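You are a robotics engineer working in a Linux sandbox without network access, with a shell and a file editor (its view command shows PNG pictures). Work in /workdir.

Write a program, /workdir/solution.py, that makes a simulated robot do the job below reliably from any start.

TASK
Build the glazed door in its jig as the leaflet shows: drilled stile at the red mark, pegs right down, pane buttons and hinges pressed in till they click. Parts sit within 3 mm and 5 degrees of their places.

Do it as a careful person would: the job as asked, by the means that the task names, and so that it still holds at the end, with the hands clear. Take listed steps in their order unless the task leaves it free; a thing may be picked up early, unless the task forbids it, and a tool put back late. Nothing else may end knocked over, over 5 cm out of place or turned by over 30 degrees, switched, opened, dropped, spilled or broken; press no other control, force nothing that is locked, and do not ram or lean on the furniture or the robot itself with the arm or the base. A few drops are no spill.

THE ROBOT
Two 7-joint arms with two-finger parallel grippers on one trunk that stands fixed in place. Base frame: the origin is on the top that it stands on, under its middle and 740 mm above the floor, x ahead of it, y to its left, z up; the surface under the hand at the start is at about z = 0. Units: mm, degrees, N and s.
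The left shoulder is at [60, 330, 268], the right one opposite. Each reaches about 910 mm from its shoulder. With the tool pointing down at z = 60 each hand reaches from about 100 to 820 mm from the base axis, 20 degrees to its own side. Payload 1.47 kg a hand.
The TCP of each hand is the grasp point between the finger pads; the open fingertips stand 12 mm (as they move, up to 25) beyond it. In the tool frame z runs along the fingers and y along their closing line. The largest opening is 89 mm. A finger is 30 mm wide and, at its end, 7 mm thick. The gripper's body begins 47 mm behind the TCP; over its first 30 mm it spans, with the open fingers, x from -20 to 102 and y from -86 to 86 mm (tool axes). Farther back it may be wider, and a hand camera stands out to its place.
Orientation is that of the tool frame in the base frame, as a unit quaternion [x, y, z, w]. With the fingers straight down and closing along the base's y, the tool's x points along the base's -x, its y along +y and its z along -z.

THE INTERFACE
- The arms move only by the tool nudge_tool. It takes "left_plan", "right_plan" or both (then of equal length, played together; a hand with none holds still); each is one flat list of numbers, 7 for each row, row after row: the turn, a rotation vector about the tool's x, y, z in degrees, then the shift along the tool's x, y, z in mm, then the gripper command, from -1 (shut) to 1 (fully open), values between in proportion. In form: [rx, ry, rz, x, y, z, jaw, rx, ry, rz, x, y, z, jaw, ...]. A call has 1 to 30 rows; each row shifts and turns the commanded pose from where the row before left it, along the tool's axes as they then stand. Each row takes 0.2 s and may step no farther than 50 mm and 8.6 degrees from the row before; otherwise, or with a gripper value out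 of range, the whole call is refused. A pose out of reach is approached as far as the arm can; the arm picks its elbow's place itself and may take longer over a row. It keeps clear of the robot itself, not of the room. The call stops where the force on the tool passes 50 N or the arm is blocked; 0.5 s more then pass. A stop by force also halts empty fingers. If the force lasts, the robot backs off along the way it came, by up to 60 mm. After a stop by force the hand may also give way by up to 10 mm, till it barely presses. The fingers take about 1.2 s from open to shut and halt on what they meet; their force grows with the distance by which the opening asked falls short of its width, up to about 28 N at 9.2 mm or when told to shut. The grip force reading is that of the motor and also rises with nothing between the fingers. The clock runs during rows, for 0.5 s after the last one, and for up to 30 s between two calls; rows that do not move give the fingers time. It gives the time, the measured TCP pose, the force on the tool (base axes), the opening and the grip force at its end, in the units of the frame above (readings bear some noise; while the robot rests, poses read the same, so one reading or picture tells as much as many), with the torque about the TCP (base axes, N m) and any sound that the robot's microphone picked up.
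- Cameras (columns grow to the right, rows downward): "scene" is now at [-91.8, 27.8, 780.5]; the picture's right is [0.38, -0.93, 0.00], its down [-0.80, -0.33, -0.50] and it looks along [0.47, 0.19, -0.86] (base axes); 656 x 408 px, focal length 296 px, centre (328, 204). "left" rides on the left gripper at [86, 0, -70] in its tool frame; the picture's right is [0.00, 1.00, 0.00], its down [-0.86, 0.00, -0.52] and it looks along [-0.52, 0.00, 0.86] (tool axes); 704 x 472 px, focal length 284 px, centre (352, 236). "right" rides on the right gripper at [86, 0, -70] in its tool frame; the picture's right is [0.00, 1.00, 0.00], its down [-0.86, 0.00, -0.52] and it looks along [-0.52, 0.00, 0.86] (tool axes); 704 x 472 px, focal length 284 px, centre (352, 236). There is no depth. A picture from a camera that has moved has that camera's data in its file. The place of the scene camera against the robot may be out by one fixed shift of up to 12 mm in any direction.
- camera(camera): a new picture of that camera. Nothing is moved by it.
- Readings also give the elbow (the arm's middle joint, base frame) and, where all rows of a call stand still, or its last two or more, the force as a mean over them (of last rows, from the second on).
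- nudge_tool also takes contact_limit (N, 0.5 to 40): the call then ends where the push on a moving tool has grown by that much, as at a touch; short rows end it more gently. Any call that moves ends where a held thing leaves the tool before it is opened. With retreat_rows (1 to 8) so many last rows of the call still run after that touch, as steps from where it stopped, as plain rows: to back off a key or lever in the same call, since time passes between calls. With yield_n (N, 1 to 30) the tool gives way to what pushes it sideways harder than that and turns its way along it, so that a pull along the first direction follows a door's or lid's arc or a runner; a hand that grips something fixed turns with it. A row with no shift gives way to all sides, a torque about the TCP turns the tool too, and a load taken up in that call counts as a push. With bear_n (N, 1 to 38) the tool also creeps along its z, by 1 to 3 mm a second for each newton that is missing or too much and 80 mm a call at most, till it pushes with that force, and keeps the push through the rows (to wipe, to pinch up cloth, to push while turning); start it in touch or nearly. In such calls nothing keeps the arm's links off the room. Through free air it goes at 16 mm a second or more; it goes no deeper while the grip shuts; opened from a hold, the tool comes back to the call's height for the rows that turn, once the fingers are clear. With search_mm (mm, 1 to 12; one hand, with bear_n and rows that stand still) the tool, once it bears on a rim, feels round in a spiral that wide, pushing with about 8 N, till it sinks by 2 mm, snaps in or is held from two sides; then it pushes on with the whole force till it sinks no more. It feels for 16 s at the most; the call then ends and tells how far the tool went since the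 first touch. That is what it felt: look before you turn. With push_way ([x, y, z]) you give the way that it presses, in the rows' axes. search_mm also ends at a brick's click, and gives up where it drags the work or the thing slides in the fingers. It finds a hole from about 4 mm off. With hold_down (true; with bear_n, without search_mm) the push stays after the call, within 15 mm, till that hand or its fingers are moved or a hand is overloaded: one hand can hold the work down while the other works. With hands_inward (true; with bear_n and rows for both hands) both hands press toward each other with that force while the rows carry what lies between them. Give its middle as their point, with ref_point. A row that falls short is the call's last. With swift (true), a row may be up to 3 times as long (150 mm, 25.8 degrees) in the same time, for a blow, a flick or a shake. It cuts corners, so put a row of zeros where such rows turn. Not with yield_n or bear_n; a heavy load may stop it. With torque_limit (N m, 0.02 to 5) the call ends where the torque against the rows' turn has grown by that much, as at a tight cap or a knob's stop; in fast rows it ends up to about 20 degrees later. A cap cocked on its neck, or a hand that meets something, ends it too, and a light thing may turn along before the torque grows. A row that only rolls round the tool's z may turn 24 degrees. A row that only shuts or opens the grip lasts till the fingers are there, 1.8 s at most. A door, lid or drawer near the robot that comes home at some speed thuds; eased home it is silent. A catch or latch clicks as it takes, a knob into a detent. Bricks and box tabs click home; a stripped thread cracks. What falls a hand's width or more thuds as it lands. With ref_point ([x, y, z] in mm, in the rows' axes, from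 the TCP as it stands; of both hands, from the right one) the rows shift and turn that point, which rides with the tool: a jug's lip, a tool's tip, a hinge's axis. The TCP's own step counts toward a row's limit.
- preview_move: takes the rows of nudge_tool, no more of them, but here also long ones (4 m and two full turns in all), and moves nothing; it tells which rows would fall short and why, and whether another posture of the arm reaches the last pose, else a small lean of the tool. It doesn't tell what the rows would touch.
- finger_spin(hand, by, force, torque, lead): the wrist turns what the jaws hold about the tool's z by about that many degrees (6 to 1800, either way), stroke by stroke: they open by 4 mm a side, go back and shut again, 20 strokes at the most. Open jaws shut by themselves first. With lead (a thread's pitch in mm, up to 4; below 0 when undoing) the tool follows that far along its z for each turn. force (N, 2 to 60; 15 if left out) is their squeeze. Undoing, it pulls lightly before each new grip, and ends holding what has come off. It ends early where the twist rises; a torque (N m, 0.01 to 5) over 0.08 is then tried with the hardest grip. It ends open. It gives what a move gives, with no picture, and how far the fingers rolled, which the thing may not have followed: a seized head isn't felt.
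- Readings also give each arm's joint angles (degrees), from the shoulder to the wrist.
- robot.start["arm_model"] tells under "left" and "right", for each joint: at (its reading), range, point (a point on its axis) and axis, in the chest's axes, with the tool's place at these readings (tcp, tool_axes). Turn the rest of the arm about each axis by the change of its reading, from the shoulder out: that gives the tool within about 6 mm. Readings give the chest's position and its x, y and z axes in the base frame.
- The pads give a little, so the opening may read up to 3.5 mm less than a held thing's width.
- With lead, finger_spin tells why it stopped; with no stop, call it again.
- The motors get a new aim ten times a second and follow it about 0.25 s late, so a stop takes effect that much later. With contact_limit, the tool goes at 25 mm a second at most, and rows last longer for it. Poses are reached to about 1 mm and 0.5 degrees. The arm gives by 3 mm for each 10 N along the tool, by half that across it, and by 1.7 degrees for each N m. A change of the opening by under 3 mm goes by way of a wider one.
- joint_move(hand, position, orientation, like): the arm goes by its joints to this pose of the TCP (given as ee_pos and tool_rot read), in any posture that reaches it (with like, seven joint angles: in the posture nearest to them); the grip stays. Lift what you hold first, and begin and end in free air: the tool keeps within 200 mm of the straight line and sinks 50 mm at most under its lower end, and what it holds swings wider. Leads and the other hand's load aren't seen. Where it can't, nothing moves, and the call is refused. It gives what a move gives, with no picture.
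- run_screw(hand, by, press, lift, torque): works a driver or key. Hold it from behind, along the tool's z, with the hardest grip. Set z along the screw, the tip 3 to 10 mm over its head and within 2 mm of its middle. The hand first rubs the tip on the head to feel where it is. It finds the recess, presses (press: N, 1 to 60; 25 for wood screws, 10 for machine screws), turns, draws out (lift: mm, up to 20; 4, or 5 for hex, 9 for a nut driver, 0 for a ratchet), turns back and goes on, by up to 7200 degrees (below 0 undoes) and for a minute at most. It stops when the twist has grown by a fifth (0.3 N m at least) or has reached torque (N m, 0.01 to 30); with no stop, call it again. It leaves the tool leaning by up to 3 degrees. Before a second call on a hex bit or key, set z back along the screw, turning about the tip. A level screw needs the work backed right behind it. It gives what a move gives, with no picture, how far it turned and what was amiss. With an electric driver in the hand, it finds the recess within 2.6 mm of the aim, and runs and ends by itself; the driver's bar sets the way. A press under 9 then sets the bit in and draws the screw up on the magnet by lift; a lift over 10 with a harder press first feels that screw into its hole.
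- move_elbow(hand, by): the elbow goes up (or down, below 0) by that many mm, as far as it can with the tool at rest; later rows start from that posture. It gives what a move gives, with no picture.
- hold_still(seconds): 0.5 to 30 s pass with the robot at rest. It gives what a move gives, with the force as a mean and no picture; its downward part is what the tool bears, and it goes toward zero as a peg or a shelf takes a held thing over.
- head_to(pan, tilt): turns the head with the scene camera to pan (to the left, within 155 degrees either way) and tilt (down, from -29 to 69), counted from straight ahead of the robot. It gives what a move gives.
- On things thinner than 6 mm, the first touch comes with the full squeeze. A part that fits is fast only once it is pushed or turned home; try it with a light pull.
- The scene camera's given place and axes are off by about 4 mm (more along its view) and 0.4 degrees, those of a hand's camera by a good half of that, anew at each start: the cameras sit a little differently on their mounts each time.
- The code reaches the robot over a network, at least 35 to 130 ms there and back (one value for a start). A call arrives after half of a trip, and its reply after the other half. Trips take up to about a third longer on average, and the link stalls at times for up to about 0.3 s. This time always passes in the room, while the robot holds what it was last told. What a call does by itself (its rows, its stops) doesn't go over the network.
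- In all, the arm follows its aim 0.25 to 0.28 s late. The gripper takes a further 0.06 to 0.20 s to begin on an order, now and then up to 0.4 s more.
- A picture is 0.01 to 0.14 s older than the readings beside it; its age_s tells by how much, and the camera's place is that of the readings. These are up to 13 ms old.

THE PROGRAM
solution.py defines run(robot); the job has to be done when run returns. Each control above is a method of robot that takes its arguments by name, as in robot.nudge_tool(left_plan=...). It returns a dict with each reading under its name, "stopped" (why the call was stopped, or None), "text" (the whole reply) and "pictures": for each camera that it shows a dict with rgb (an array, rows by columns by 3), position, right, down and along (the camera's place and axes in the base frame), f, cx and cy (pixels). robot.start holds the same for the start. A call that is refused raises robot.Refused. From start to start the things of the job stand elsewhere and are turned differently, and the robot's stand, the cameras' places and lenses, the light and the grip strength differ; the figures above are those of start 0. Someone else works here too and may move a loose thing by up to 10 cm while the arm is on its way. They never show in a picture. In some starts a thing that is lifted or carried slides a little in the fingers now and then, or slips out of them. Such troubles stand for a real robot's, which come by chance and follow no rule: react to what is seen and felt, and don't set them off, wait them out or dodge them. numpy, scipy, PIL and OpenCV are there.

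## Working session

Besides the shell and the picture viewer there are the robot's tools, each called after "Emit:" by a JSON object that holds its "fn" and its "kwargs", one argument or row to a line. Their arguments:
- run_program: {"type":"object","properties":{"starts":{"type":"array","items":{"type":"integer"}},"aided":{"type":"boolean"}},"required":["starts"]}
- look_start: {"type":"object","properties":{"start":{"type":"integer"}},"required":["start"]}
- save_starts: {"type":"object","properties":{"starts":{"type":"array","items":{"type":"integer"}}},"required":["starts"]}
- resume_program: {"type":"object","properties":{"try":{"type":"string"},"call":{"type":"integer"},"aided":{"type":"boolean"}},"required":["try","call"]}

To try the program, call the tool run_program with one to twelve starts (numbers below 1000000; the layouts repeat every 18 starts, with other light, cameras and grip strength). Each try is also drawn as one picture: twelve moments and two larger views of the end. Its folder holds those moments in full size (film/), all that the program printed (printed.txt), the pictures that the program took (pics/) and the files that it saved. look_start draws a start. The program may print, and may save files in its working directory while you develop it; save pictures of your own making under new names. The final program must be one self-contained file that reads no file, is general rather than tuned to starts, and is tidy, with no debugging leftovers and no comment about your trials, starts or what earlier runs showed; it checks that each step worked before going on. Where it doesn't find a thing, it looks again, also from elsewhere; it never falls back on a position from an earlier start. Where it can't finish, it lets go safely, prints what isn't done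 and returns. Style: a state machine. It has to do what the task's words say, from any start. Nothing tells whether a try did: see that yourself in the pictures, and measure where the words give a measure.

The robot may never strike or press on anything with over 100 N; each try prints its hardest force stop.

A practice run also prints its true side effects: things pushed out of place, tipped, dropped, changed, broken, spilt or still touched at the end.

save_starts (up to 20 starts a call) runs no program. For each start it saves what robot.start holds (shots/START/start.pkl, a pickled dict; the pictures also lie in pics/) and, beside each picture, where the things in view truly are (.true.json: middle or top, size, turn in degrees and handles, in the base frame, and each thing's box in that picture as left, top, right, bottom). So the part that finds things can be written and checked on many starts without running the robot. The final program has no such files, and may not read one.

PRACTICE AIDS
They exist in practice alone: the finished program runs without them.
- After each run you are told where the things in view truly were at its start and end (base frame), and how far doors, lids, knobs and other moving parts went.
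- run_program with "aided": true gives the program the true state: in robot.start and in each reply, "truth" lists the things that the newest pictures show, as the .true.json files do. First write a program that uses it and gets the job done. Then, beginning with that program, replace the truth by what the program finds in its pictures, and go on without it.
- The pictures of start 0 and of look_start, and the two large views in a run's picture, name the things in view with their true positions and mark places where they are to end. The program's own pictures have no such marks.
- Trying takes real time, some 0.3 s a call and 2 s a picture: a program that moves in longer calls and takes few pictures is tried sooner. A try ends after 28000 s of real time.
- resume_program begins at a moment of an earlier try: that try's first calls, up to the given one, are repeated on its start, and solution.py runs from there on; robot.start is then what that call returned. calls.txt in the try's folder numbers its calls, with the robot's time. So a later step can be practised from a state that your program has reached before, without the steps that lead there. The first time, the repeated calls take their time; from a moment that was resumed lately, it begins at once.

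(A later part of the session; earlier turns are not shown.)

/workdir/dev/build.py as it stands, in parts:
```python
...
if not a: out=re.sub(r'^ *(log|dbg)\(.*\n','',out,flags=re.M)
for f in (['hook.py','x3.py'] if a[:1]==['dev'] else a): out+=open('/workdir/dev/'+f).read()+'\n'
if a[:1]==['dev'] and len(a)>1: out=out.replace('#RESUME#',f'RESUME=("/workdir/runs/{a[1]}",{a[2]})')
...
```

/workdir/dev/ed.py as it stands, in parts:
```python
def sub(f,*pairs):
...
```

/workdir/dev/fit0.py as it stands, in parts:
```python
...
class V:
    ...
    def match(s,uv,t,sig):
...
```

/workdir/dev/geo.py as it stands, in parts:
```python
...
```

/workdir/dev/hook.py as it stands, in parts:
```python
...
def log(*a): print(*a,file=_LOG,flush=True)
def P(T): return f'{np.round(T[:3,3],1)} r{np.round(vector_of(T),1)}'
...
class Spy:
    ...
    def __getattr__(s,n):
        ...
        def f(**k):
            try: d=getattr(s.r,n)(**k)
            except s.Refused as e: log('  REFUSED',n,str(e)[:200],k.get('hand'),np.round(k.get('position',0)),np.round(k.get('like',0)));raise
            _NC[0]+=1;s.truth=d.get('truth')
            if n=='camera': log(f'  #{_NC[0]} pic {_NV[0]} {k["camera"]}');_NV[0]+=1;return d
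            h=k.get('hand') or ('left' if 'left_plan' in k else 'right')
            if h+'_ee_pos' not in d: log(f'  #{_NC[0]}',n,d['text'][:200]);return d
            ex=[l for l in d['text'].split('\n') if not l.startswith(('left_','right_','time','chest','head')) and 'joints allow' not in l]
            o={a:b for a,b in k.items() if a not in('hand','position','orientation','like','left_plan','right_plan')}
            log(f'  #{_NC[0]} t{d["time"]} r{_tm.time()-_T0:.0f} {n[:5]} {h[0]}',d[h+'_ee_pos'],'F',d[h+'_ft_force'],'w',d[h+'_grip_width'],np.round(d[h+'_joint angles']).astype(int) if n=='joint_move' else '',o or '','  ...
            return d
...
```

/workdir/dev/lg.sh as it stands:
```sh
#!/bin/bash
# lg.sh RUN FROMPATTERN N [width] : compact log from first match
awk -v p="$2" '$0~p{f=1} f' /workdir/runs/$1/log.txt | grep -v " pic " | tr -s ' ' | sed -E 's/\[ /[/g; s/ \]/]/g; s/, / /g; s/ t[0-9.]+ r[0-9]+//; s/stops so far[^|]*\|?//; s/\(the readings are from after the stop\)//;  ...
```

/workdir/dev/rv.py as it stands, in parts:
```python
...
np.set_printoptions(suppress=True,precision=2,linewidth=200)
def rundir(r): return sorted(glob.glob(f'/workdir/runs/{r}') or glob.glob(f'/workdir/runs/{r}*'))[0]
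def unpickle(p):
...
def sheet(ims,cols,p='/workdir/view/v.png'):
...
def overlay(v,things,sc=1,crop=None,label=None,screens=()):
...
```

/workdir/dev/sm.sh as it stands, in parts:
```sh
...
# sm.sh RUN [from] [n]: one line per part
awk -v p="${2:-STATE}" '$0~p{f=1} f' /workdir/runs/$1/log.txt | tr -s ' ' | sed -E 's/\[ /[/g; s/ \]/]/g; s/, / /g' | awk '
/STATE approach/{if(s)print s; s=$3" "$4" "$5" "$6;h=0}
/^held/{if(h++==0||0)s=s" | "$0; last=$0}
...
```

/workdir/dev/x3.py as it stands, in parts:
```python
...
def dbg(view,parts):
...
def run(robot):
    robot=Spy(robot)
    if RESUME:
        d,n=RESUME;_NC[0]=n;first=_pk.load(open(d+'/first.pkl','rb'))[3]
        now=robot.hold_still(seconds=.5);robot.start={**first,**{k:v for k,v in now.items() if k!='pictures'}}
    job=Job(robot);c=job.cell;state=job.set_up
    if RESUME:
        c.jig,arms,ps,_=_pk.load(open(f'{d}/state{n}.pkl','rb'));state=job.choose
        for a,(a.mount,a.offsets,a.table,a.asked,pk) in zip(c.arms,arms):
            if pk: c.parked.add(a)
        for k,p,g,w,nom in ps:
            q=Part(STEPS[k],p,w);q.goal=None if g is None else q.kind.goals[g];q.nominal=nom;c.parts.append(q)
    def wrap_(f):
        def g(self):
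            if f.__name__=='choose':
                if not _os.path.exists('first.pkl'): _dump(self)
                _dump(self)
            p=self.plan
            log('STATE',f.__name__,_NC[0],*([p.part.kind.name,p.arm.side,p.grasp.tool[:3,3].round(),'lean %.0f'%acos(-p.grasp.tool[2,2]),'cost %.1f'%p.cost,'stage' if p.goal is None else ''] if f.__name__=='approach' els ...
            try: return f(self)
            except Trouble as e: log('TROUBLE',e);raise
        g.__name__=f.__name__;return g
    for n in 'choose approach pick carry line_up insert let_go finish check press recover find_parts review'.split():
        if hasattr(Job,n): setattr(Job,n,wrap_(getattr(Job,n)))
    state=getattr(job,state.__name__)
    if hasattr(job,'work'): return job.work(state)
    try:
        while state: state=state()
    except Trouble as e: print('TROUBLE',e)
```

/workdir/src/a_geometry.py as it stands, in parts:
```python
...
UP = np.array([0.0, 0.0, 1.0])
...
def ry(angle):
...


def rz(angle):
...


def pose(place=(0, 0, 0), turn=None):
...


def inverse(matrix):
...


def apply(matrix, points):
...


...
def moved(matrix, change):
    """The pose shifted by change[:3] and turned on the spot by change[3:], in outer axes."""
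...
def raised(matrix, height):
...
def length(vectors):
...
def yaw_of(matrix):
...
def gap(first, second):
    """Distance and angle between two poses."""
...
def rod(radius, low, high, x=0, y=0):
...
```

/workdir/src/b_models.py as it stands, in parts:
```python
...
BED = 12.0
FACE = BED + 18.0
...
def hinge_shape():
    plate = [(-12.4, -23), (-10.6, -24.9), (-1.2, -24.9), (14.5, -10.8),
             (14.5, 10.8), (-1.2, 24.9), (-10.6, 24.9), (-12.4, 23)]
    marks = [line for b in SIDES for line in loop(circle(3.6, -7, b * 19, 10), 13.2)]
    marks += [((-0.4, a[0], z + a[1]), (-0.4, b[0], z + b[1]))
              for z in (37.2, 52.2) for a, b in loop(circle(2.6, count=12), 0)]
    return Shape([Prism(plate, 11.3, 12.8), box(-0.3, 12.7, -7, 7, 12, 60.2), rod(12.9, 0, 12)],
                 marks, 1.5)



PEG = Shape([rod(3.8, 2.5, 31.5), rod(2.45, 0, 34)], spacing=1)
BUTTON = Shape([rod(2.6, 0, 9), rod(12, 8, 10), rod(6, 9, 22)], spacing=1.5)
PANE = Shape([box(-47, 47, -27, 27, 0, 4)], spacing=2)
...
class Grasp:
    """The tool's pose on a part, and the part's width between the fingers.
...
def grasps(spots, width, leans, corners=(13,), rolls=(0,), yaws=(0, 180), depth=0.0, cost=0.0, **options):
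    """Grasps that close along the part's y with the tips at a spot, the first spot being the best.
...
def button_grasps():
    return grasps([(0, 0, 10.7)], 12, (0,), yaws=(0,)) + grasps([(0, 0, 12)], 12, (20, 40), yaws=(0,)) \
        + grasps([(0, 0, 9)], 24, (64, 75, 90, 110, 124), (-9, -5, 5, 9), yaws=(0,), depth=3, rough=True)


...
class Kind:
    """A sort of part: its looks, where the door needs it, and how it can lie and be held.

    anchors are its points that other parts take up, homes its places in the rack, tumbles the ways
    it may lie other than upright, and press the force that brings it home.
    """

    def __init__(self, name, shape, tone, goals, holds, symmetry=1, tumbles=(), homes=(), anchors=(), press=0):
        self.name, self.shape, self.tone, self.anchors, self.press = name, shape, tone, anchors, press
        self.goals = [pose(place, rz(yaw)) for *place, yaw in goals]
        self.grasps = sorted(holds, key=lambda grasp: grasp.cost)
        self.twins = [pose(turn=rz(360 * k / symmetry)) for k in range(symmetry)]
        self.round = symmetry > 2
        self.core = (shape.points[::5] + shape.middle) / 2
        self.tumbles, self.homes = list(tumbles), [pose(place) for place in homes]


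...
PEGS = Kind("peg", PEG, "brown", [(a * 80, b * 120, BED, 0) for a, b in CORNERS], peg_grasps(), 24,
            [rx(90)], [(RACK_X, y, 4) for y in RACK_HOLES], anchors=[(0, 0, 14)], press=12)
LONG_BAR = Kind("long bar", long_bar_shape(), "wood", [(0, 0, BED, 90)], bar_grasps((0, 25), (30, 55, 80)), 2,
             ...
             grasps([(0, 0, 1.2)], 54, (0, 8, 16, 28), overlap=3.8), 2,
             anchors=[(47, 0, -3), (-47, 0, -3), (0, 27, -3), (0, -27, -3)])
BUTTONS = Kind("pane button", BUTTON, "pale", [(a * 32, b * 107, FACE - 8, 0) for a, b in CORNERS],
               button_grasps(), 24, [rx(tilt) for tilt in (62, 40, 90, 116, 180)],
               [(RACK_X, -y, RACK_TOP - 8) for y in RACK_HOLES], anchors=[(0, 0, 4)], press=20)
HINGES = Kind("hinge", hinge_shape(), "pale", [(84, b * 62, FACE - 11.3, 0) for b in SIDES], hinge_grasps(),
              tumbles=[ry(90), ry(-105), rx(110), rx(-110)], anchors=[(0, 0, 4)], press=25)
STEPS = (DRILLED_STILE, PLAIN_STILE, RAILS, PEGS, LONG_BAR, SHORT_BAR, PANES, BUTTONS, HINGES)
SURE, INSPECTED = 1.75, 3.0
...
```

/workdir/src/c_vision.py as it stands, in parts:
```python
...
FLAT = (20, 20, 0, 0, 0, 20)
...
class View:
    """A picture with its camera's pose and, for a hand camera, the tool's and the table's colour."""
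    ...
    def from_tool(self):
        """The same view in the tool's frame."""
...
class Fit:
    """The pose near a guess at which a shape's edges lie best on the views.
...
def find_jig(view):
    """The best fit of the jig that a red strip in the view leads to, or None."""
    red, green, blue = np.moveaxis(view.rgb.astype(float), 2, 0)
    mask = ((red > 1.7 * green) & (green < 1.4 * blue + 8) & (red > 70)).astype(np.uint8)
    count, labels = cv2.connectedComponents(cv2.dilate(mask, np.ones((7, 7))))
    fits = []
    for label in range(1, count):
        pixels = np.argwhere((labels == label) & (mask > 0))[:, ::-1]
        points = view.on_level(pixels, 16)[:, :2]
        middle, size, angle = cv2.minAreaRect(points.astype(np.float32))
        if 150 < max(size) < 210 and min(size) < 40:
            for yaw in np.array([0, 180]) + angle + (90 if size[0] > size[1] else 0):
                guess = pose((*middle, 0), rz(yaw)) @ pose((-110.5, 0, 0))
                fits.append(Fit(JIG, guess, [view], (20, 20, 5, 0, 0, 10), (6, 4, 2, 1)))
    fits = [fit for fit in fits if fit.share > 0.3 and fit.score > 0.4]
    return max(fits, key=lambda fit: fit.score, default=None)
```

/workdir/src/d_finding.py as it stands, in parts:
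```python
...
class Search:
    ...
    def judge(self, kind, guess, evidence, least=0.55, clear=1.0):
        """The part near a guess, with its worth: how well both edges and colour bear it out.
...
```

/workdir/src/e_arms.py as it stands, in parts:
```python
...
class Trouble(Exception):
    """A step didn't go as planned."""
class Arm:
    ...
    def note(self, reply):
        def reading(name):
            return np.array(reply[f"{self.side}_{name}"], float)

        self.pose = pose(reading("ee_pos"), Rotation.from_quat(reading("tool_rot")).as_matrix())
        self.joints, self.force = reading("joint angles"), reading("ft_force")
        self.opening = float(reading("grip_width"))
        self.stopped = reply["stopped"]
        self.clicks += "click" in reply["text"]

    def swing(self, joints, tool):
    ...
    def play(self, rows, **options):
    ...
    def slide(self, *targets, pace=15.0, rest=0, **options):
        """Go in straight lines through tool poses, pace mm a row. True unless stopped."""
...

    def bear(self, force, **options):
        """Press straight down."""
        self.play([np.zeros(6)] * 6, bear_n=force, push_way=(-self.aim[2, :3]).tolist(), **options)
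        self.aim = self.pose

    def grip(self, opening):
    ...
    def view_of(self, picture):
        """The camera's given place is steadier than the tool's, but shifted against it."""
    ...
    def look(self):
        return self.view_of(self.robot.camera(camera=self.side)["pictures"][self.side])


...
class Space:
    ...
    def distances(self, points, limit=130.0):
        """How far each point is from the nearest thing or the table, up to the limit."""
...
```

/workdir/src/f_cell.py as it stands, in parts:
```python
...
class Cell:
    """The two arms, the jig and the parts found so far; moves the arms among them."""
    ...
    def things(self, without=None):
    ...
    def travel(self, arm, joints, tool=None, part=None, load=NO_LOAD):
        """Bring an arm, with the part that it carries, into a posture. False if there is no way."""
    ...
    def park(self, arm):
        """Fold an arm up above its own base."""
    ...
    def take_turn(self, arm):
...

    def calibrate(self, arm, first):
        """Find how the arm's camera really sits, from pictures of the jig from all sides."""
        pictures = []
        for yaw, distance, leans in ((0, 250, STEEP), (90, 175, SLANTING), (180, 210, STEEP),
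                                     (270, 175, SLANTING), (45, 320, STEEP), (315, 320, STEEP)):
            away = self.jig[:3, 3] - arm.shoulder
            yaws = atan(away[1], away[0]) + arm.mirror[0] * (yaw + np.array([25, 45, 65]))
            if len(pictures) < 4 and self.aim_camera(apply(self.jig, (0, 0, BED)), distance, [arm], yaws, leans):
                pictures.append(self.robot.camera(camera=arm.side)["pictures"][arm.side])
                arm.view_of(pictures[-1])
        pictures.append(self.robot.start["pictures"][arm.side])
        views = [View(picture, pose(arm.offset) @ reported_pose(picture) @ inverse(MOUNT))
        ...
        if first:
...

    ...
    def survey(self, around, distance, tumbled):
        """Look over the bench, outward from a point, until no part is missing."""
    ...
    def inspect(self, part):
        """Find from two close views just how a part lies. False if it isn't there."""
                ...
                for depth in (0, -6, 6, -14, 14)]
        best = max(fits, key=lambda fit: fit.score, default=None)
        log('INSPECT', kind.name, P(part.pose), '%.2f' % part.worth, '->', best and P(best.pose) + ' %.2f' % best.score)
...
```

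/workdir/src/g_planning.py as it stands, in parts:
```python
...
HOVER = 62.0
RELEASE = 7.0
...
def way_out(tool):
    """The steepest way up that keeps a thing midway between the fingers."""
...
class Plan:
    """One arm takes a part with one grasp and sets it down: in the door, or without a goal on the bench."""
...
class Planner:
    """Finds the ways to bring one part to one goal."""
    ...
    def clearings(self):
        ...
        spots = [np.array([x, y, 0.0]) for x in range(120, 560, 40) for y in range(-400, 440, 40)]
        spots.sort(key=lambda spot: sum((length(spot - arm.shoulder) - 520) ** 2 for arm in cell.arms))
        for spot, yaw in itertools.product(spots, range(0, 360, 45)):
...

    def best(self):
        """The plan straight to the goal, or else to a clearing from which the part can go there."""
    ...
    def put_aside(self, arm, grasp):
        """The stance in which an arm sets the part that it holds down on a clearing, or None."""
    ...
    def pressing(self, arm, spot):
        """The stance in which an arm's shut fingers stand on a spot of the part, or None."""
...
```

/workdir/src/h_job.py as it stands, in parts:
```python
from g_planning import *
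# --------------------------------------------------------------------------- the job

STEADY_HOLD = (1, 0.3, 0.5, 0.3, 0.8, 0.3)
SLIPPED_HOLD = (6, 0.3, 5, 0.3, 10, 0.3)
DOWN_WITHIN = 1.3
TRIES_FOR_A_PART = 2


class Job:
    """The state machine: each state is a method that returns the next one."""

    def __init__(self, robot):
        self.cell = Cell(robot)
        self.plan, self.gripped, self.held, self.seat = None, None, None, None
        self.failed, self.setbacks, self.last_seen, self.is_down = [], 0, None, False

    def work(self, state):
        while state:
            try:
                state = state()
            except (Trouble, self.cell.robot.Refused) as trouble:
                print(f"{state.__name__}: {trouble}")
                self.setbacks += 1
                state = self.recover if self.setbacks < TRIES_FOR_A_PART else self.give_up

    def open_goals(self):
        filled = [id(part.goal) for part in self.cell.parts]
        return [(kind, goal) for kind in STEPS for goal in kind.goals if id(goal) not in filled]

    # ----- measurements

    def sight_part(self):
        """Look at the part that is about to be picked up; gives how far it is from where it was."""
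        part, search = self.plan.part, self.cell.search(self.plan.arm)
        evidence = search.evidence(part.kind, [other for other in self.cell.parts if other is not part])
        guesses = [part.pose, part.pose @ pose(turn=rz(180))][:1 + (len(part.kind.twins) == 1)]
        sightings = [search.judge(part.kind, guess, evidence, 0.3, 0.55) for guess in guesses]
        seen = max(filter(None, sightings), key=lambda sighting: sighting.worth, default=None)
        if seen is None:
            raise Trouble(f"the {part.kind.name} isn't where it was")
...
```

```bash
cd /workdir/dev && cat > /tmp/e.py <<'E'
import sys;sys.path.insert(0,'/workdir/dev')
from ed import *
sub('b_models.py','rod(12, 8, 10), rod(6, 9, 22)]','rod(12, 8, 10), rod(6.3, 9, 20.7), rod(5.2, 9, 22)]',
 '''marks, 1.5)



PEG''','''marks, 1.5)


PEG''',
 'grasps([(0, 0, 10.7)], 12, (0,), yaws=(0,)) + grasps([(0, 0, 12)], 12,','grasps([(0, 0, 10.7)], 12.6, (0,), yaws=(0,)) + grasps([(0, 0, 12)], 12.6,',
 '''it may lie other than upright, and press the force that brings it home.
''','''it may lie other than upright. It clicks home under the force snap, or is pressed down with
    the force press once it has been let go.
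''',
 '''tumbles=(), homes=(), anchors=(), press=0):
        self.name, self.shape, self.tone, self.anchors, self.press = name, shape, tone, anchors, press
''','''tumbles=(), homes=(), anchors=(),
                 snap=0, press=0):
        self.name, self.shape, self.tone, self.anchors = name, shape, tone, anchors
        self.snap, self.press = snap, press
''','press=12)','press=16)','press=20)','snap=20)','press=25)','snap=25)',
 '(0, -27, -3)])','(0, -27, -3)], press=4)')
sub('e_arms.py','''        self.clicks += "click" in reply["text"]
''','''        self.listen(reply)

    def listen(self, reply):
        heard = reply["text"].partition("heard:")[2].partition("\\n")[0]
        self.clicks += "snap" in heard or "click" in heard
        return reply
''','self.view_of(self.robot.camera(camera=self.side)["pictures"]','self.view_of(self.listen(self.robot.camera(camera=self.side))["pictures"]',
'''    def bear(self, force, **options):
        """Press straight down."""
        self.play([np.zeros(6)] * 6, bear_n=force, push_way=(-self.aim[2, :3]).tolist(), **options)
''','''    def bear(self, force, path=STILL, **options):
        """Press straight down, while the tool follows a level path of offsets."""
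        steps = np.diff(path, axis=0, prepend=0) @ self.aim[:2, :3]
        self.play(np.c_[0 * steps, steps], bear_n=force, push_way=(-self.aim[2, :3]).tolist(), **options)
''','''246.8])
''','''246.8])
STILL = np.zeros((6, 2))
''')
sub('g_planning.py','''        spots.sort(key''','''        spots = [spot for spot in spots if length(spot) > 260]
        spots.sort(key''')
open('/workdir/src/h_job.py','w').write('''from g_planning import *
# --------------------------------------------------------------------------- the job

STEADY_HOLD = (1, 0.3, 0.5, 0.3, 0.8, 0.3)
SLIPPED_HOLD = (6, 0.3, 5, 0.3, 10, 0.3)
DOWN_WITHIN = 1.3
TRIES_FOR_A_PART = 10
TRIES_WITH_ONE_GRIP = 3


def wiggle(size, yaw):
    """A level path that goes to and fro along the door's sides and its diagonals."""
    spokes = [(1, 0), (0, 1), (0.8, 0.8), (0.8, -0.8)]
    path = [np.multiply(spoke, part) for spoke in spokes for part in (1, 1, 0, -1, -1, 0)] + [(0, 0)] * 4
    return size * np.array(path) @ rz(yaw)[:2, :2].T


class Job:
    """The state machine: each state is a method that returns the next one."""

    def __init__(self, robot):
        self.cell = Cell(robot)
        self.plan, self.gripped, self.held, self.seat = None, None, None, None
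        self.failed, self.tries, self.misses, self.last_seen = [], 0, 0, None

    def work(self, state):
        while state:
            try:
                state = state()
            except (Trouble, self.cell.robot.Refused) as trouble:
                print(f"{state.__name__}: {trouble}")
                self.tries += 1
                if state in (self.give_up, self.finish):
                    return
                state = self.recover if self.tries < TRIES_FOR_A_PART else self.give_up

    def open_goals(self):
        filled = [id(part.goal) for part in self.cell.parts]
        return [(kind, goal) for kind in STEPS for goal in kind.goals if id(goal) not in filled]

    def forget(self, part):
        if part in self.cell.parts:
            self.cell.parts.remove(part)
        self.plan, self.last_seen = None, part.middle

    # ----- measurements

    def jig_views(self):
        """Views that may show the jig: first those at hand, then from the turning head."""
        robot = self.cell.robot
        yield [arm.view_of(robot.start["pictures"][arm.side]) for arm in self.cell.arms]
        yield [arm.look() for arm in self.cell.arms]
        for tilt, pan in itertools.product((62, 45), (0, -35, 35, -70, 70)):
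            robot.head_to(pan=pan, tilt=tilt)
            yield [View(robot.camera(camera="scene")["pictures"]["scene"])]

    def sight_part(self):
        """Look at the part that is about to be picked up; gives how far it is from where it was."""
        part, search = self.plan.part, self.cell.search(self.plan.arm)
        evidence = search.evidence(part.kind, [other for other in self.cell.parts if other is not part])
        guesses = [part.pose @ pose((x, 0, 0), rz(yaw))
                   for x in (0, -4, 4) for yaw in (0, 180)[:1 + (len(part.kind.twins) == 1)]]
        sightings = [search.judge(part.kind, guess, evidence, 0.3, 0.45) for guess in guesses]
        seen = max(filter(None, sightings), key=lambda sighting: sighting.worth, default=None)
        if seen is None:
            dbg(search.view, [part])
            raise Trouble(f"the {part.kind.name} isn't where it was")
        log('sight', P(inverse(part.pose) @ seen.pose), round(float(seen.worth), 2))
        part.pose = pose(seen.pose[:3, 3], part.pose[:3, :3]) if part.kind.round and part.level else seen.pose
        dbg(search.view, [part])
        return max(gap(part.pose, self.plan.pick.place))

    def sight_held(self):
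        """Look at how the part sits in the fingers; gives the view."""
        plan, arm, shape = self.plan, self.plan.arm, self.plan.part.kind.shape
        if not (arm.holds and abs(arm.opening - plan.grasp.width) < 4.5):
            raise Trouble(f"the {plan.part.kind.name} isn't in the fingers as it should be")
        view = arm.look()
        views = [view.from_tool()]
        fit = best_fit(Fit(shape, pose((x, 0, 0)) @ self.gripped, views, STEADY_HOLD, (3, 2, 1), floor=-np.inf)
                       for x in ((0,) if plan.part.kind.round else (0, -1.3, 1.3)))
        slipped = best_fit(
            Fit(shape, pose((x, 0, z), ry(tilt)) @ self.gripped, views, SLIPPED_HOLD, (6, 3, 2, 1), floor=-np.inf)
            for x in (0, -4, 4, -9, 9) for z, tilt in ((0, 0), (4, 0), (0, -12), (0, 12)))
        if slipped.score > fit.score + 0.1:
            log('SLID', P(slipped.pose @ inverse(self.gripped)), '%.2f %.2f' % (fit.score, slipped.score))
            fit, self.gripped = slipped, slipped.pose
        log('held', P(fit.pose @ plan.grasp.tool), '%.2f %.2f' % (fit.score, slipped.score))
        self.held, plan.part.pose = fit.pose, view.tool @ fit.pose
        dbg(view, [plan.part])
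        return view

    def seat_of(self, view):
        """Where the held part has to go, allowing for how the parts that take it really lie."""
        plan, cell = self.plan, self.cell
        hosts = [part for part in cell.parts if part.goal is not None and part.kind.tone == "wood"]
        if plan.goal is None or not len(plan.part.kind.anchors):
            return plan.put.place
        anchors, shifts = apply(plan.put.place, plan.part.kind.anchors), []
        for anchor in anchors:
            host = min(hosts, key=lambda part: part.kind.shape.distance(apply(inverse(part.pose), [anchor]))[0])
            fit = Fit(host.kind.shape, host.nominal, [view], (1, 1, 0, 0, 0, 0.3), (3, 2, 1), cell.things(host),
                      FACE - 10)
            shifts.append(apply(fit.pose @ inverse(host.nominal), anchor) - anchor)
        log('   host', *[s[:2].round(1) for s in shifts])
        arms = (anchors - anchors.mean(0)) * (1, 1, 0)
        turn = np.degrees(np.cross(arms, shifts)[:, 2].sum() / ((arms ** 2).sum() + 4000))
        return moved(plan.put.place, np.r_[np.clip(np.mean(shifts, 0)[:2], -1, 1), 0, 0, 0, turn])

    def sight_seat(self):
        """Look at the held part and its place; gives the tool's pose with the part down."""
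        self.seat = self.seat_of(self.sight_held())
        overlap = 0.0 if self.plan.goal is None else self.plan.grasp.overlap
        return raised(self.seat @ inverse(self.held), overlap)

    def entry_height(self):
        """How far above its place the held part is clear of everything."""
        plan = self.plan
        space, points = self.cell.space(plan.arm, plan.part), apply(plan.put.place, plan.part.kind.shape.points)
        return 2 + next((up for up in range(4, 50) if space.distances(points + up * UP, 5).min() > 3), 50)

    # ----- states

    def set_up(self):
        """Find the jig, gauge both hand cameras on it, and look over the bench."""
        cell = self.cell
        jig = next(filter(None, (best_fit(map(find_jig, views)) for views in self.jig_views())), None)
        if jig is None:
            return self.give_up
        cell.jig = raised(jig.pose, -jig.pose[2, 3])
        near, far = sorted(cell.arms, key=lambda arm: length(arm.shoulder - cell.jig[:3, 3]))
        cell.calibrate(near, True)
        cell.calibrate(far, False)
        self.last_seen = apply(cell.jig, (100, 0, 0))
        cell.survey(self.last_seen, 380, [BUTTONS])
        return self.find_parts

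    def find_parts(self):
        """Look for whatever is missing, however it may lie."""
        for distance in (300, 380, 240):
            self.cell.survey(self.last_seen, distance, STEPS)
        return self.choose

    def choose(self):
        """Take the next goal in the leaflet's order, a part for it, and a way to bring it there."""
        cell, self.plan = self.cell, None
        if not self.open_goals():
            return self.finish
        self.tries += 1
        kind, goal = self.open_goals()[0]
        loose = [part for part in cell.parts if part.kind is kind and part.goal is None]
        for part in sorted(loose, key=lambda part: (not part.level, gap(part.pose, cell.jig @ goal)[0])):
            if part.worth < INSPECTED and (self.failed or not part.level) and not cell.inspect(part):
                self.forget(part)
                raise Trouble(f"the {kind.name} isn't where it seemed to be")
            self.plan = Planner(cell, part, goal, self.failed).best()
            if self.plan and self.tries <= TRIES_FOR_A_PART:
                return self.approach
        return self.give_up

    def approach(self):
        """Bring the open fingers over the part, and see that it is still there."""
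        plan, arm = self.plan, self.plan.arm
        plan.part.pose, self.held, self.misses = plan.pick.place, None, 0
        self.cell.take_turn(arm)
        arm.grip(plan.pick.opening)
        if not self.cell.travel(arm, plan.pick.joints, plan.pick.hover):
            raise Trouble(f"no way to the {plan.part.kind.name}")
        if self.sight_part() > 4:
            return self.choose
        tool = plan.part.pose @ plan.grasp.tool
        arm.slide(pose(24 * way_out(tool)) @ tool, pace=10, rest=2)
        return self.pick

    def pick(self):
        """Grip the part and lift it."""
        plan, arm = self.plan, self.plan.arm
        self.sight_part()
        tool = plan.part.pose @ plan.grasp.tool
        if not arm.slide(tool, pace=5, contact_limit=5) and gap(arm.pose, tool)[0] > 2.5:
            raise Trouble(f"the fingers met something beside the {plan.part.kind.name}")
        arm.grip(plan.grasp.width - 10)
        self.held = self.gripped = pose(apply(inverse(arm.pose), tool[:3, 3]) * (1, 0, 1)) @ inverse(plan.grasp.tool)
        arm.slide(raised(arm.aim, 12), raised(arm.aim, HOVER), pace=8, rest=1)
        return self.carry

    def carry(self):
        """Bring the part over its place."""
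        plan = self.plan
        self.sight_held()
        load = apply(self.held, plan.part.kind.shape.points[::6])
        if not self.cell.travel(plan.arm, plan.put.joints, plan.put.hover, plan.part, load):
            raise Trouble(f"no way to carry the {plan.part.kind.name}")
        return self.line_up

    def line_up(self):
        """Lower the part to just above its place."""
        self.plan.arm.slide(raised(self.sight_seat(), self.entry_height()), pace=8, rest=2)
        return self.insert

    def insert(self):
        """Lower the part till it touches, feel it into its place and push it home."""
        plan, arm, kind = self.plan, self.plan.arm, self.plan.part.kind
        tool, clicks, yaw = self.sight_seat(), arm.clicks, yaw_of(self.seat)
        arm.slide(raised(tool, arm.aim[2, 3] - tool[2, 3]), raised(tool, -4), pace=2.5, contact_limit=3)
        log('short', arm.pose[:3, 3] - tool[:3, 3])
        if plan.goal is None:
            return self.let_go
        feeling = [dict(force=max(kind.snap, 10), search_mm=2 + self.misses), dict(force=4, path=wiggle(2, yaw))]
        for way in 2 * (feeling if kind.round or kind.snap else feeling[::-1]):
            if arm.holds and arm.clicks == clicks and arm.pose[2, 3] - tool[2, 3] > DOWN_WITHIN:
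                arm.bear(**way)
                log('short' + 'SW'['path' in way], arm.pose[:3, 3] - tool[:3, 3])
        for force in (kind.snap, 1.4 * kind.snap):
            if force and arm.holds and arm.clicks == clicks and arm.pose[2, 3] - tool[2, 3] < 3 * DOWN_WITHIN:
                arm.bear(force)
                log('shortP', arm.pose[:3, 3] - tool[:3, 3])
        if kind.snap:
            return self.let_go if arm.clicks > clicks else self.lift_again
        self.sight_held()
        proud = apply(inverse(self.seat) @ plan.part.pose, kind.shape.corners)[:, 2] - kind.shape.corners[:, 2]
        log('proud %.1f' % proud.max())
        down = arm.pose[2, 3] - tool[2, 3] < 2 * DOWN_WITHIN and (kind.press or proud.max() < 3.5)
        return self.let_go if down else self.lift_again

    def lift_again(self):
        """The part hasn't gone home: lift it for another try."""
        arm = self.plan.arm
        self.misses += 1
        if self.misses == TRIES_WITH_ONE_GRIP:
            raise Trouble(f"the {self.plan.part.kind.name} doesn't go into its place")
        arm.slide(raised(arm.aim, 35), pace=8, rest=1)
        return self.line_up

    def let_go(self):
        plan, arm = self.plan, self.plan.arm
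        arm.grip(plan.put.opening)
        self.held, plan.part.pose = None, self.seat
        arm.slide(pose(HOVER * way_out(arm.aim)) @ arm.aim, pace=12, rest=1)
        if plan.goal is None:
            self.forget(plan.part)
            return self.find_parts
        return self.press if plan.part.kind.press else self.check

    def press(self):
        """Press on the part with shut fingers, rubbing it in if need be, and feel that it is right down."""
        arm, part = self.plan.arm, self.plan.part
        top = apply(self.seat, UP * part.kind.shape.corners[:, 2].max())
        spot = Planner(self.cell, part, None, []).pressing(arm, top)
        arm.grip(0)
        if not (spot and self.cell.travel(arm, spot.joints, spot.hover)):
            raise Trouble(f"no way to press the {part.kind.name}")
        arm.slide(raised(spot.tool, 22), pace=10)
        arm.slide(raised(spot.tool, -4), pace=4, contact_limit=3)
        for size in (0, 2, 3.5, 5):
            log('top', arm.pose[2, 3] - spot.tool[2, 3])
            arm.bear(part.kind.press, wiggle(size, yaw_of(self.seat)) if size else STILL)
            if arm.pose[2, 3] - spot.tool[2, 3] < DOWN_WITHIN:
                break
        proud = arm.pose[2, 3] - spot.tool[2, 3]
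        log('top', proud)
        arm.slide(spot.hover, pace=12)
        arm.grip(self.plan.pick.opening)
        if abs(proud) > 2 * DOWN_WITHIN:
            raise Trouble(f"the {part.kind.name} isn't right down")
        return self.check

    def check(self):
        """See that the part sits in its place."""
        plan, part = self.plan, self.plan.part
        view = plan.arm.look()
        fit = Fit(part.kind.shape, self.seat, [view], FLAT, (3, 2, 1), self.cell.things(part), BED + 1)
        log('PLACED', part.kind.name, P(inverse(plan.put.place) @ fit.pose), '%.2f %.2f' % (fit.score, fit.share))
        dbg(view, [part])
        if fit.score < 0.35 or gap(fit.pose, plan.put.place)[0] > 2.8:
            raise Trouble(f"the {part.kind.name} doesn't sit in its place")
        part.pose, part.goal, part.nominal = fit.pose, plan.goal, plan.put.place
        self.failed, self.tries = [], 0
        return self.choose

    def recover(self):
        """After a setback: set down what is held, or back off and look for the part anew."""
        plan = self.plan
        if plan is None:
            return self.set_up if self.last_seen is None else self.find_parts
        arm = plan.arm
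        self.failed.append((arm, plan.grasp))
        if self.held is not None:
            plan.part.pose = arm.pose @ self.held
        arm.slide(raised(arm.aim, max(105 - arm.aim[2, 3], 10)), pace=8, rest=1)
        if arm.holds and self.held is not None:
            grasp = Grasp(inverse(self.held), arm.opening)
            put = Planner(self.cell, plan.part, None, []).put_aside(arm, grasp)
            self.plan = Plan(arm, plan.part, grasp, plan.pick, put, None, 0)
            return self.carry if put else self.give_up
        self.forget(plan.part)
        return self.find_parts

    def give_up(self):
        """Set down whatever is held, and tell what is left."""
        print("Not done:", ", ".join(kind.name for kind, _ in self.open_goals()))
        for arm in self.cell.arms:
            if arm.holds:
                arm.slide(raised(arm.aim, -arm.aim[2, 3]), pace=4, contact_limit=3)
                arm.grip(arm.opening + RELEASE)
                arm.slide(raised(arm.aim, HOVER))
        return self.finish if self.cell.jig is not None else None

    def finish(self):
        """Take both hands clear."""
        for arm in self.cell.arms:
            self.cell.park(arm)


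def run(robot):
    job = Job(robot)
    job.work(job.set_up)
''')
sub('c_vision.py','''def calibrate(''','''def best_fit(fits):
    return max(filter(None, fits), key=lambda fit: fit.score, default=None)


def calibrate(''','''    fits = [fit for fit in fits if fit.share > 0.3 and fit.score > 0.4]
    return max(fits, key=lambda fit: fit.score, default=None)
''','''    return best_fit(fit for fit in fits if fit.share > 0.3 and fit.score > 0.4)
''')
sub('f_cell.py','max(fits, key=lambda fit: fit.score, default=None)','best_fit(fits)')
E
python3 /tmp/e.py && sed -i "s/check press recover find_parts review/check press recover find_parts lift_again give_up/" x3.py && sed -i "s/'like','left_plan','right_plan')/'like','left_plan','right_plan','push_way')/" hook.py && cat > sm.py <<'E'
import sys,re,glob
# sm.py RUN... [-v] : one short token per part; -v one line per part
V='-v' in sys.argv
for r in [a for a in sys.argv[1:] if a!='-v']:
  for d in sorted(glob.glob(f'/workdir/runs/{r}*')):
    out=[];s='';pic=0;odd=False
    def nums(l): return [float(x) for x in re.findall(r'-?\d+\.?\d*(?:e-?\d+)?',l)]
    def flush():
        if s: out.append((s,odd))
    for l in open(d+'/log.txt'):
        l=re.sub(' +',' ',l.strip())
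        if l.startswith('pic err'): pic=int(l.split()[2])
        if l.startswith('STATE approach'):
            flush();m=re.match(r'STATE approach (\d+) (.*) (left|right).*lean (\d+)',l);odd='stage' in l
            s=f'#{m[1]} {m[2].replace("pane b","b")} {m[3][0]}{m[4] if m[4]!="0" else ""}'+(' STAGE' if odd else '');n=0
        elif l.startswith('short'): s+=f' {l[5].strip()}{nums(l)[2]:.1f}';n+=1;odd|=n>3
        elif l.startswith('top'): s+=f' t{nums(l)[0]:.1f}';odd|=abs(nums(l)[0])>1.5
        elif l.startswith('proud'): s+=f' p{nums(l)[0]:.1f}'
        elif l.startswith('SLID'): v=nums(l);s+=f' SLID@{pic}({v[0]:.0f},{v[2]:.0f},{v[4]:.0f}d {v[6]}>{v[7]})';odd=True
        elif l.startswith('PLACED'): v=nums(l);s+=f' =>{v[0]},{v[1]} {v[6]}';odd|=v[6]<.45 or max(abs(v[0]),abs(v[1]))>1.7
        elif l.startswith('TROUBLE'): s+=f' !!@{pic}'+l[7:80];odd=True
        elif l.startswith('REFUSED'): s+=' REF';odd=True
        elif l.startswith('STATE lift_ag'): s+=' AGAIN';odd=True
        elif l.startswith('STATE give'): s+=' GIVEUP';odd=True
        elif l.startswith('SURVEY'): s+='s' if s.endswith(('s',' i')) else ' s'
        elif l.startswith('INSPECT'): s+=' i'
        if 'heard' in l: h=re.search(r'heard: ([^|]*)',l)[1].strip();s+=' '+h.upper();odd|=h!='snap'
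        if 'leaves' in l or 'left the' in l: s+=' LEFT';odd=True
        m=re.match(r'#(\d+) t([\d.]+) r(\d+)',l)
        if m: last=m
    flush();print('==',d.split('/')[-1],len(out),'moves',last[0])
    for s,odd in out:
        if V or odd: print('  ',s[:400])
E
python3 build.py dev && cd ..
```

```text
(no output)
```

Emit:
{"fn": "run_program", "kwargs": {
  "starts": [0,1,4]
}}

```text
start 0: the program ran to its end; ended at 429 s after 208 calls; force stops 0; side effects: none; picture: runs/012_start0/film.png
truly, at the start (base frame, mm): drilled hinge stile middle [296.0, 327.0, 9.0], turned -177.0 degrees; plain stile middle [363.0, 404.0, 9.0], turned 0.0 degrees; door rail middle [133.0, 468.0, 9.0], turned -180.0 degrees; door rail middle [222.0, 564.0, 9.0], turned 7.0 degrees; long glazing bar middle [505.0, -135.0, 9.0], turned -178.0 degrees; short glazing bar middle [593.0, -226.0, 9.0], turned 7.0 degrees; corner peg middle [490.0, 257.0, 21.0], turned -90.0 degrees; frosted pane middle [244.0, -144.0, 16.0], turned -94.0 degrees; corner peg middle [490.0, 215.0, 21.0], turned -90.0 degrees; frosted pane middle [241.0, -271.0, 16.0], turned -90.0 degrees; corner peg middle [490.0, 173.0, 21.0], turned -90.0 degrees; frosted pane middle [323.0, -132.0, 16.0], turned -92.0 degrees; corner peg middle [490.0, 131.0, 21.0], turned -90.0 degrees; frosted pane middle [317.0, -264.0, 16.0], turned -87.0 degrees; pane button middle [490.0, 89.0, 17.0], turned -90.0 degrees; pane button middle [467.0, 48.0, 10.0], turned 4.0 degrees
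truly, at the end (base frame, mm): drilled hinge stile middle [407.0, 110.0, 21.0], turned -90.0 degrees; plain stile middle [252.0, 110.0, 21.0], turned 90.0 degrees; door rail middle [330.0, 227.0, 21.0], turned 0.0 degrees; door rail middle [330.0, -7.0, 21.0], turned -180.0 degrees; long glazing bar middle [505.0, -135.0, 9.0], turned -178.0 degrees; short glazing bar middle [593.0, -226.0, 9.0], turned 7.0 degrees; corner peg middle [490.0, 257.0, 21.0], turned -90.0 degrees; frosted pane middle [244.0, -144.0, 16.0], turned -94.0 degrees; corner peg middle [441.0, 207.0, 26.0], turned -32.0 degrees; frosted pane middle [241.0, -271.0, 16.0], turned -90.0 degrees; corner peg middle [490.0, 173.0, 21.0], turned -90.0 degrees; frosted pane middle [323.0, -132.0, 16.0], turned -92.0 degrees; corner peg middle [490.0, 131.0, 21.0], turned -90.0 degrees; frosted pane middle [317.0, -264.0, 16.0], turned -87.0 degrees; pane button middle [490.0, 89.0, 17.0], turned -90.0 degrees; pane button middle [467.0, 48.0, 10.0], turned 4.0 degrees
carry: no way to carry the rail
carry: no way to carry the rail
carry: no way to carry the rail
carry: no way to carry the rail
lift_again: the peg doesn't go into its place
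Not done: peg, peg, peg, peg, long bar, short bar, pane, pane, pane, pane, pane button, pane button, pane button, pane button, hinge, hinge

start 1: the program ran to its end; ended at 480 s after 196 calls; force stops 0; side effects: none; picture: runs/012_start1/film.png
truly, at the start (base frame, mm): drilled hinge stile middle [272.0, 266.0, 9.0], turned 0.0 degrees; plain stile middle [293.0, 344.0, 9.0], turned -1.0 degrees; door rail middle [158.0, 442.0, 9.0], turned -9.0 degrees; door rail middle [433.0, 632.0, 9.0], turned -174.0 degrees; long glazing bar middle [347.0, -231.0, 9.0], turned -84.0 degrees; short glazing bar middle [471.0, -236.0, 9.0], turned 34.0 degrees; corner peg middle [440.0, 207.0, 21.0], turned -90.0 degrees; frosted pane middle [191.0, -189.0, 16.0], turned -90.0 degrees; corner peg middle [440.0, 165.0, 21.0], turned -90.0 degrees; frosted pane middle [189.0, -320.0, 16.0], turned -87.0 degrees; corner peg middle [440.0, 123.0, 21.0], turned -90.0 degrees; frosted pane middle [275.0, -193.0, 16.0], turned -87.0 degrees; corner peg middle [440.0, 81.0, 21.0], turned -90.0 degrees; frosted pane middle [264.0, -326.0, 16.0], turned -89.0 degrees; pane button middle [440.0, 39.0, 17.0], turned -90.0 degrees; pane button middle [440.0, -3.0, 17.0], turned -90.0 degrees
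truly, at the end (base frame, mm): drilled hinge stile middle [357.0, 61.0, 21.0], turned -90.0 degrees; plain stile middle [203.0, 61.0, 21.0], turned 90.0 degrees; door rail middle [280.0, 177.0, 21.0], turned 0.0 degrees; door rail middle [281.0, -57.0, 21.0], turned -180.0 degrees; long glazing bar middle [347.0, -231.0, 9.0], turned -84.0 degrees; short glazing bar middle [471.0, -236.0, 9.0], turned 34.0 degrees; frosted pane middle [191.0, -189.0, 16.0], turned -90.0 degrees; frosted pane middle [189.0, -320.0, 16.0], turned -87.0 degrees; frosted pane middle [275.0, -193.0, 16.0], turned -87.0 degrees; corner peg middle [339.0, -91.0, 25.0], turned 39.0 degrees; frosted pane middle [264.0, -326.0, 16.0], turned -89.0 degrees; pane button middle [440.0, 39.0, 17.0], turned -90.0 degrees; pane button middle [440.0, -3.0, 17.0], turned -90.0 degrees; pane button middle [440.0, -45.0, 17.0], turned -90.0 degrees; pane button middle [403.0, -131.0, 11.0], turned 43.0 degrees; cup hinge middle [544.0, 471.0, 31.0], turned -172.0 degrees
lift_again: the peg doesn't go into its place
Not done: peg, peg, peg, long bar, short bar, pane, pane, pane, pane, pane button, pane button, pane button, pane button, hinge, hinge

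start 4: the program ran to its end; ended at 1019 s after 348 calls; force stops 0; side effects: none; picture: runs/012_start4/film.png
truly, at the start (base frame, mm): drilled hinge stile middle [330.0, -131.0, 9.0], turned -132.0 degrees; plain stile middle [289.0, -70.0, 9.0], turned 45.0 degrees; door rail middle [198.0, -58.0, 9.0], turned 45.0 degrees; door rail middle [124.0, -36.0, 9.0], turned 46.0 degrees; long glazing bar middle [782.0, -654.0, 9.0], turned -131.0 degrees; short glazing bar middle [831.0, -402.0, 9.0], turned -47.0 degrees; corner peg middle [483.0, -73.0, 21.0], turned -45.0 degrees; frosted pane middle [583.0, -531.0, 16.0], turned -46.0 degrees; corner peg middle [513.0, -103.0, 21.0], turned -45.0 degrees; frosted pane middle [685.0, -606.0, 16.0], turned -42.0 degrees; corner peg middle [542.0, -132.0, 21.0], turned -45.0 degrees; frosted pane middle [649.0, -467.0, 16.0], turned -45.0 degrees; corner peg middle [572.0, -162.0, 21.0], turned -45.0 degrees; frosted pane middle [742.0, -560.0, 16.0], turned -45.0 degrees; pane button middle [602.0, -192.0, 17.0], turned -45.0 degrees; pane button middle [631.0, -221.0, 17.0], turned -45.0 degrees
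truly, at the end (base frame, mm): drilled hinge stile middle [529.0, -235.0, 21.0], turned -45.0 degrees; plain stile middle [420.0, -345.0, 21.0], turned 135.0 degrees; door rail middle [391.0, -207.0, 21.0], turned 45.0 degrees; door rail middle [468.0, -140.0, 39.0], turned -98.0 degrees; long glazing bar middle [782.0, -654.0, 9.0], turned -131.0 degrees; short glazing bar middle [831.0, -402.0, 9.0], turned -47.0 degrees; frosted pane middle [583.0, -531.0, 16.0], turned -46.0 degrees; frosted pane middle [685.0, -606.0, 16.0], turned -42.0 degrees; frosted pane middle [649.0, -467.0, 16.0], turned -45.0 degrees; frosted pane middle [742.0, -560.0, 16.0], turned -45.0 degrees; pane button middle [602.0, -192.0, 17.0], turned -45.0 degrees; pane button middle [631.0, -221.0, 17.0], turned -45.0 degrees; pane button middle [661.0, -251.0, 17.0], turned -45.0 degrees; cup hinge middle [453.0, 70.0, 31.0], turned -105.0 degrees; cup hinge middle [110.0, 124.0, 31.0], turned 122.0 degrees
carry: the right arm was stopped on its way: stopped (right hand): the held thing left the tool; the commanded pose is now the measured one
Not done: rail, peg, peg, peg, peg, long bar, short bar, pane, pane, pane, pane, pane button, pane button, pane button, pane button, hinge, hinge
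```

```bash
cd /workdir && python3 dev/sm.py 012 -v
```

```text
== 012_start0 7 moves #190 t428.8 r546
    sssss is
   #36 drilled stile l 9.6 W-0.5 p0.0 =>-0.2,0.3 0.89
   #55 plain stile l -0.2 p0.2 =>-0.3,-0.1 0.9
   #73 rail l REF REF REF REF !!@32 no way to carry the rail REF REF REF REF !!@33 no way to carry the rail REF REF REF REF !!@34 no way to carry the rail REF REF REF REF !!@35 no way to carry the rail REF REF -0.5 s i
   #109 rail l 13.0 W-0.5 p-0.1 =>-0.1,-0.2 0.9
   #128 rail l 1.1 p1.4 =>-0.6,-0.4 0.87
   #146 peg l SLID@60(-4,2,12d 0.36>0.47) 16.1 S12.8 W13.2 S9.2 W9.1 SLID@61(-6,1,-16d 0.3>0.46) p13.0 AGAIN SLID@63(-8,-3,-9d 0.35>0.45) 11.2 S10.4 W10.6 S10.2 W10.4 SLID@64(-0,-6,-4d 0.34>0.54) p17.6 AGAIN 15.6 S15.1 W15.5 S15.0 W14.9 p14.9 AGAIN !!@67 the peg doesn't go into its place GIVEUP
== 012_start1 7 moves #196 t479.8 r586
    ssssss
   #32 drilled stile r SLID@17(0,4,-0d 0.58>0.82) -0.0 p0.7 =>0.3,0.4 0.94
   #52 plain stile r 0.1 p0.3 =>-0.6,0.2 0.93
   #70 rail l30 12.9 W2.3 S-3.5 SLID@33(-2,-2,0d 0.27>0.74) p0.5 =>-0.0,-0.5 0.82
   #92 rail l -0.1 p0.0 =>0.2,-0.1 0.86
   #112 peg r SLID@46(10,-1,-5d 0.37>0.54) 19.8 S12.1 W12.3 S10.4 W10.6 SLID@47(-11,-2,-11d 0.21>0.48) p10.5 AGAIN 8.7 S0.6 p0.6 t-0.1 t-0.3 =>0.6,0.5 0.7
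   #151 peg r SLID@54(0,-2,-12d 0.43>0.55) SLID@55(6,-2,10d 0.37>0.48) SLID@56(2,0,-19d 0.3>0.42) 20.7 S12.3 W12.0 S6.8 W6.7 SLID@57(14,1,-2d 0.26>0.4) p11.8 AGAIN SLID@58(8,-0,-9d 0.37>0.56) 15.8 S8.6 W8.8 S4.2 W4.2 p5.4 AGAIN 16.3 S8.0 W8.6 S5.3 W5.3 p4.7 AGAIN !!@63 the peg doesn't go into its place GIVEUP
== 012_start4 5 moves #348 t1018.8 r1230
    ssssssssss
   #42 drilled stile r -0.0 p0.2 =>0.1,0.1 0.92
   #60 plain stile r 0.1 p0.1 =>-0.2,0.2 0.89
   #78 rail r 11.9 W-0.5 p-0.1 =>-0.4,-0.3 0.87
   #97 rail r LEFT !!@40 the right arm was stopped on its way: stopped (right hand): the held thi LEFT sssssssssssssssssssssssssssssssssssssssssssssssssssssssssssssssssssssssssssssssssssssssssssssssssssssssssssssssss GIVEUP
```

```bash
cd /workdir/dev && cat > /tmp/a.py <<'E'
import sys;sys.path.insert(0,'/workdir/dev')
from rv import *
ims=[]
for r,ks in (('012_start0',(57,58,59,60,61,64)),('012_start1',(44,45,46,49,54,56))):
    D=dict(unpickle(rundir(r)+'/dbg.pkl'))
    for v in views(r,ks):
        v.rgb=(255*(v.rgb/255.)**.6).astype(np.uint8)
        ims.append(overlay(v,[],2.5,(312,220,392,350),str(v.n)))
sheet(ims,6)
E
python3 /tmp/a.py; ./lg.sh 012_start0 "STATE approach 73" 16 200;  ./lg.sh 012_start4 "STATE carry 10" 10 200
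```

```text
STATE approach 73 rail left [-0. 3. 29.] lean 0 cost 3.3 
 #74 nudge l [252.2 110.2 101.6] F [-1.0 -0.1 0.4] w 64.7 
 #75 joint l [445.0 182.3 280.3] F [0.3 -0.3 0.6] w 64.7 [33 -40 -12 163 39 9 103] 
 #76 joint l [399.2 484.2 280.1] F [-0.1 0.3 0.4] w 64.7 [39 -56 -35 156 103 -41 40] 
 #77 joint l [133.2 467.1 90.4] F [-0.1 0.0 -0.9] w 64.7 [31 -63 -61 169 123 -69 21] 
sight [-0.6 0.8 0.] r[0. 0. -0.1] 2.32
 #79 nudge l [132.3 468.1 52.5] F [-0.4 -0.4 -0.4] w 64.7 
STATE pick 79
sight [0.1 -0.2 0.] r[0. 0. 0.] 2.19
 #81 nudge l [132.7 468.7 28.7] F [-0.1 -0.6 0.2] w 64.7 {'contact_limit': 5} 
 #82 nudge l [132.7 468.7 28.7] F [-0.6 0.4 0.7] w 46.1 
 #83 nudge l [133.0 468.5 90.7] F [-0.1 -0.9 -0.7] w 46.1 
STATE carry 83
held [-0.4 0.1 0.4] r[0. -0.3 0.] 0.81 0.81
 #85 joint l [132.9 468.6 130.0] F [-0.5 0.3 -0.6] w 46.1 [28 -62 -53 165 132 -72 15] 
 REFUSED joint_move  left [457. 435. 280.] [12. -43. -21. 166. 52. -5. 33.]
STATE carry 105
held [-1.4 0.1 -0.9] r[-0.1 0.2 0.1] 0.74 0.74
 #107 joint r [545.2 -381.0 103.2] F [0.2 0.2 -0.4] w 35.8 [-6 13 0 123 0 44 128] stopped (right hand): the held thing left the tool
TROUBLE the right arm was stopped on its way: stopped (right hand): the held thing left the tool
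STATE recover 107
 #108 nudge r [546.2 -381.0 113.5] F [-0.8 0.0 0.5] w 35.8 
STATE find_parts 108
 #109 joint r [463.6 -310.1 220.0] F [-0.4 0.8 -1.0] w 35.8 [9 -10 1 130 -16 64 108] 
SURVEY 429 ['rail']
 #111 joint r [332.2 -140.1 220.0] F [0.6 0.0 -0.5] w 35.8 [35 -31 8 149 -12 58 78] 
```

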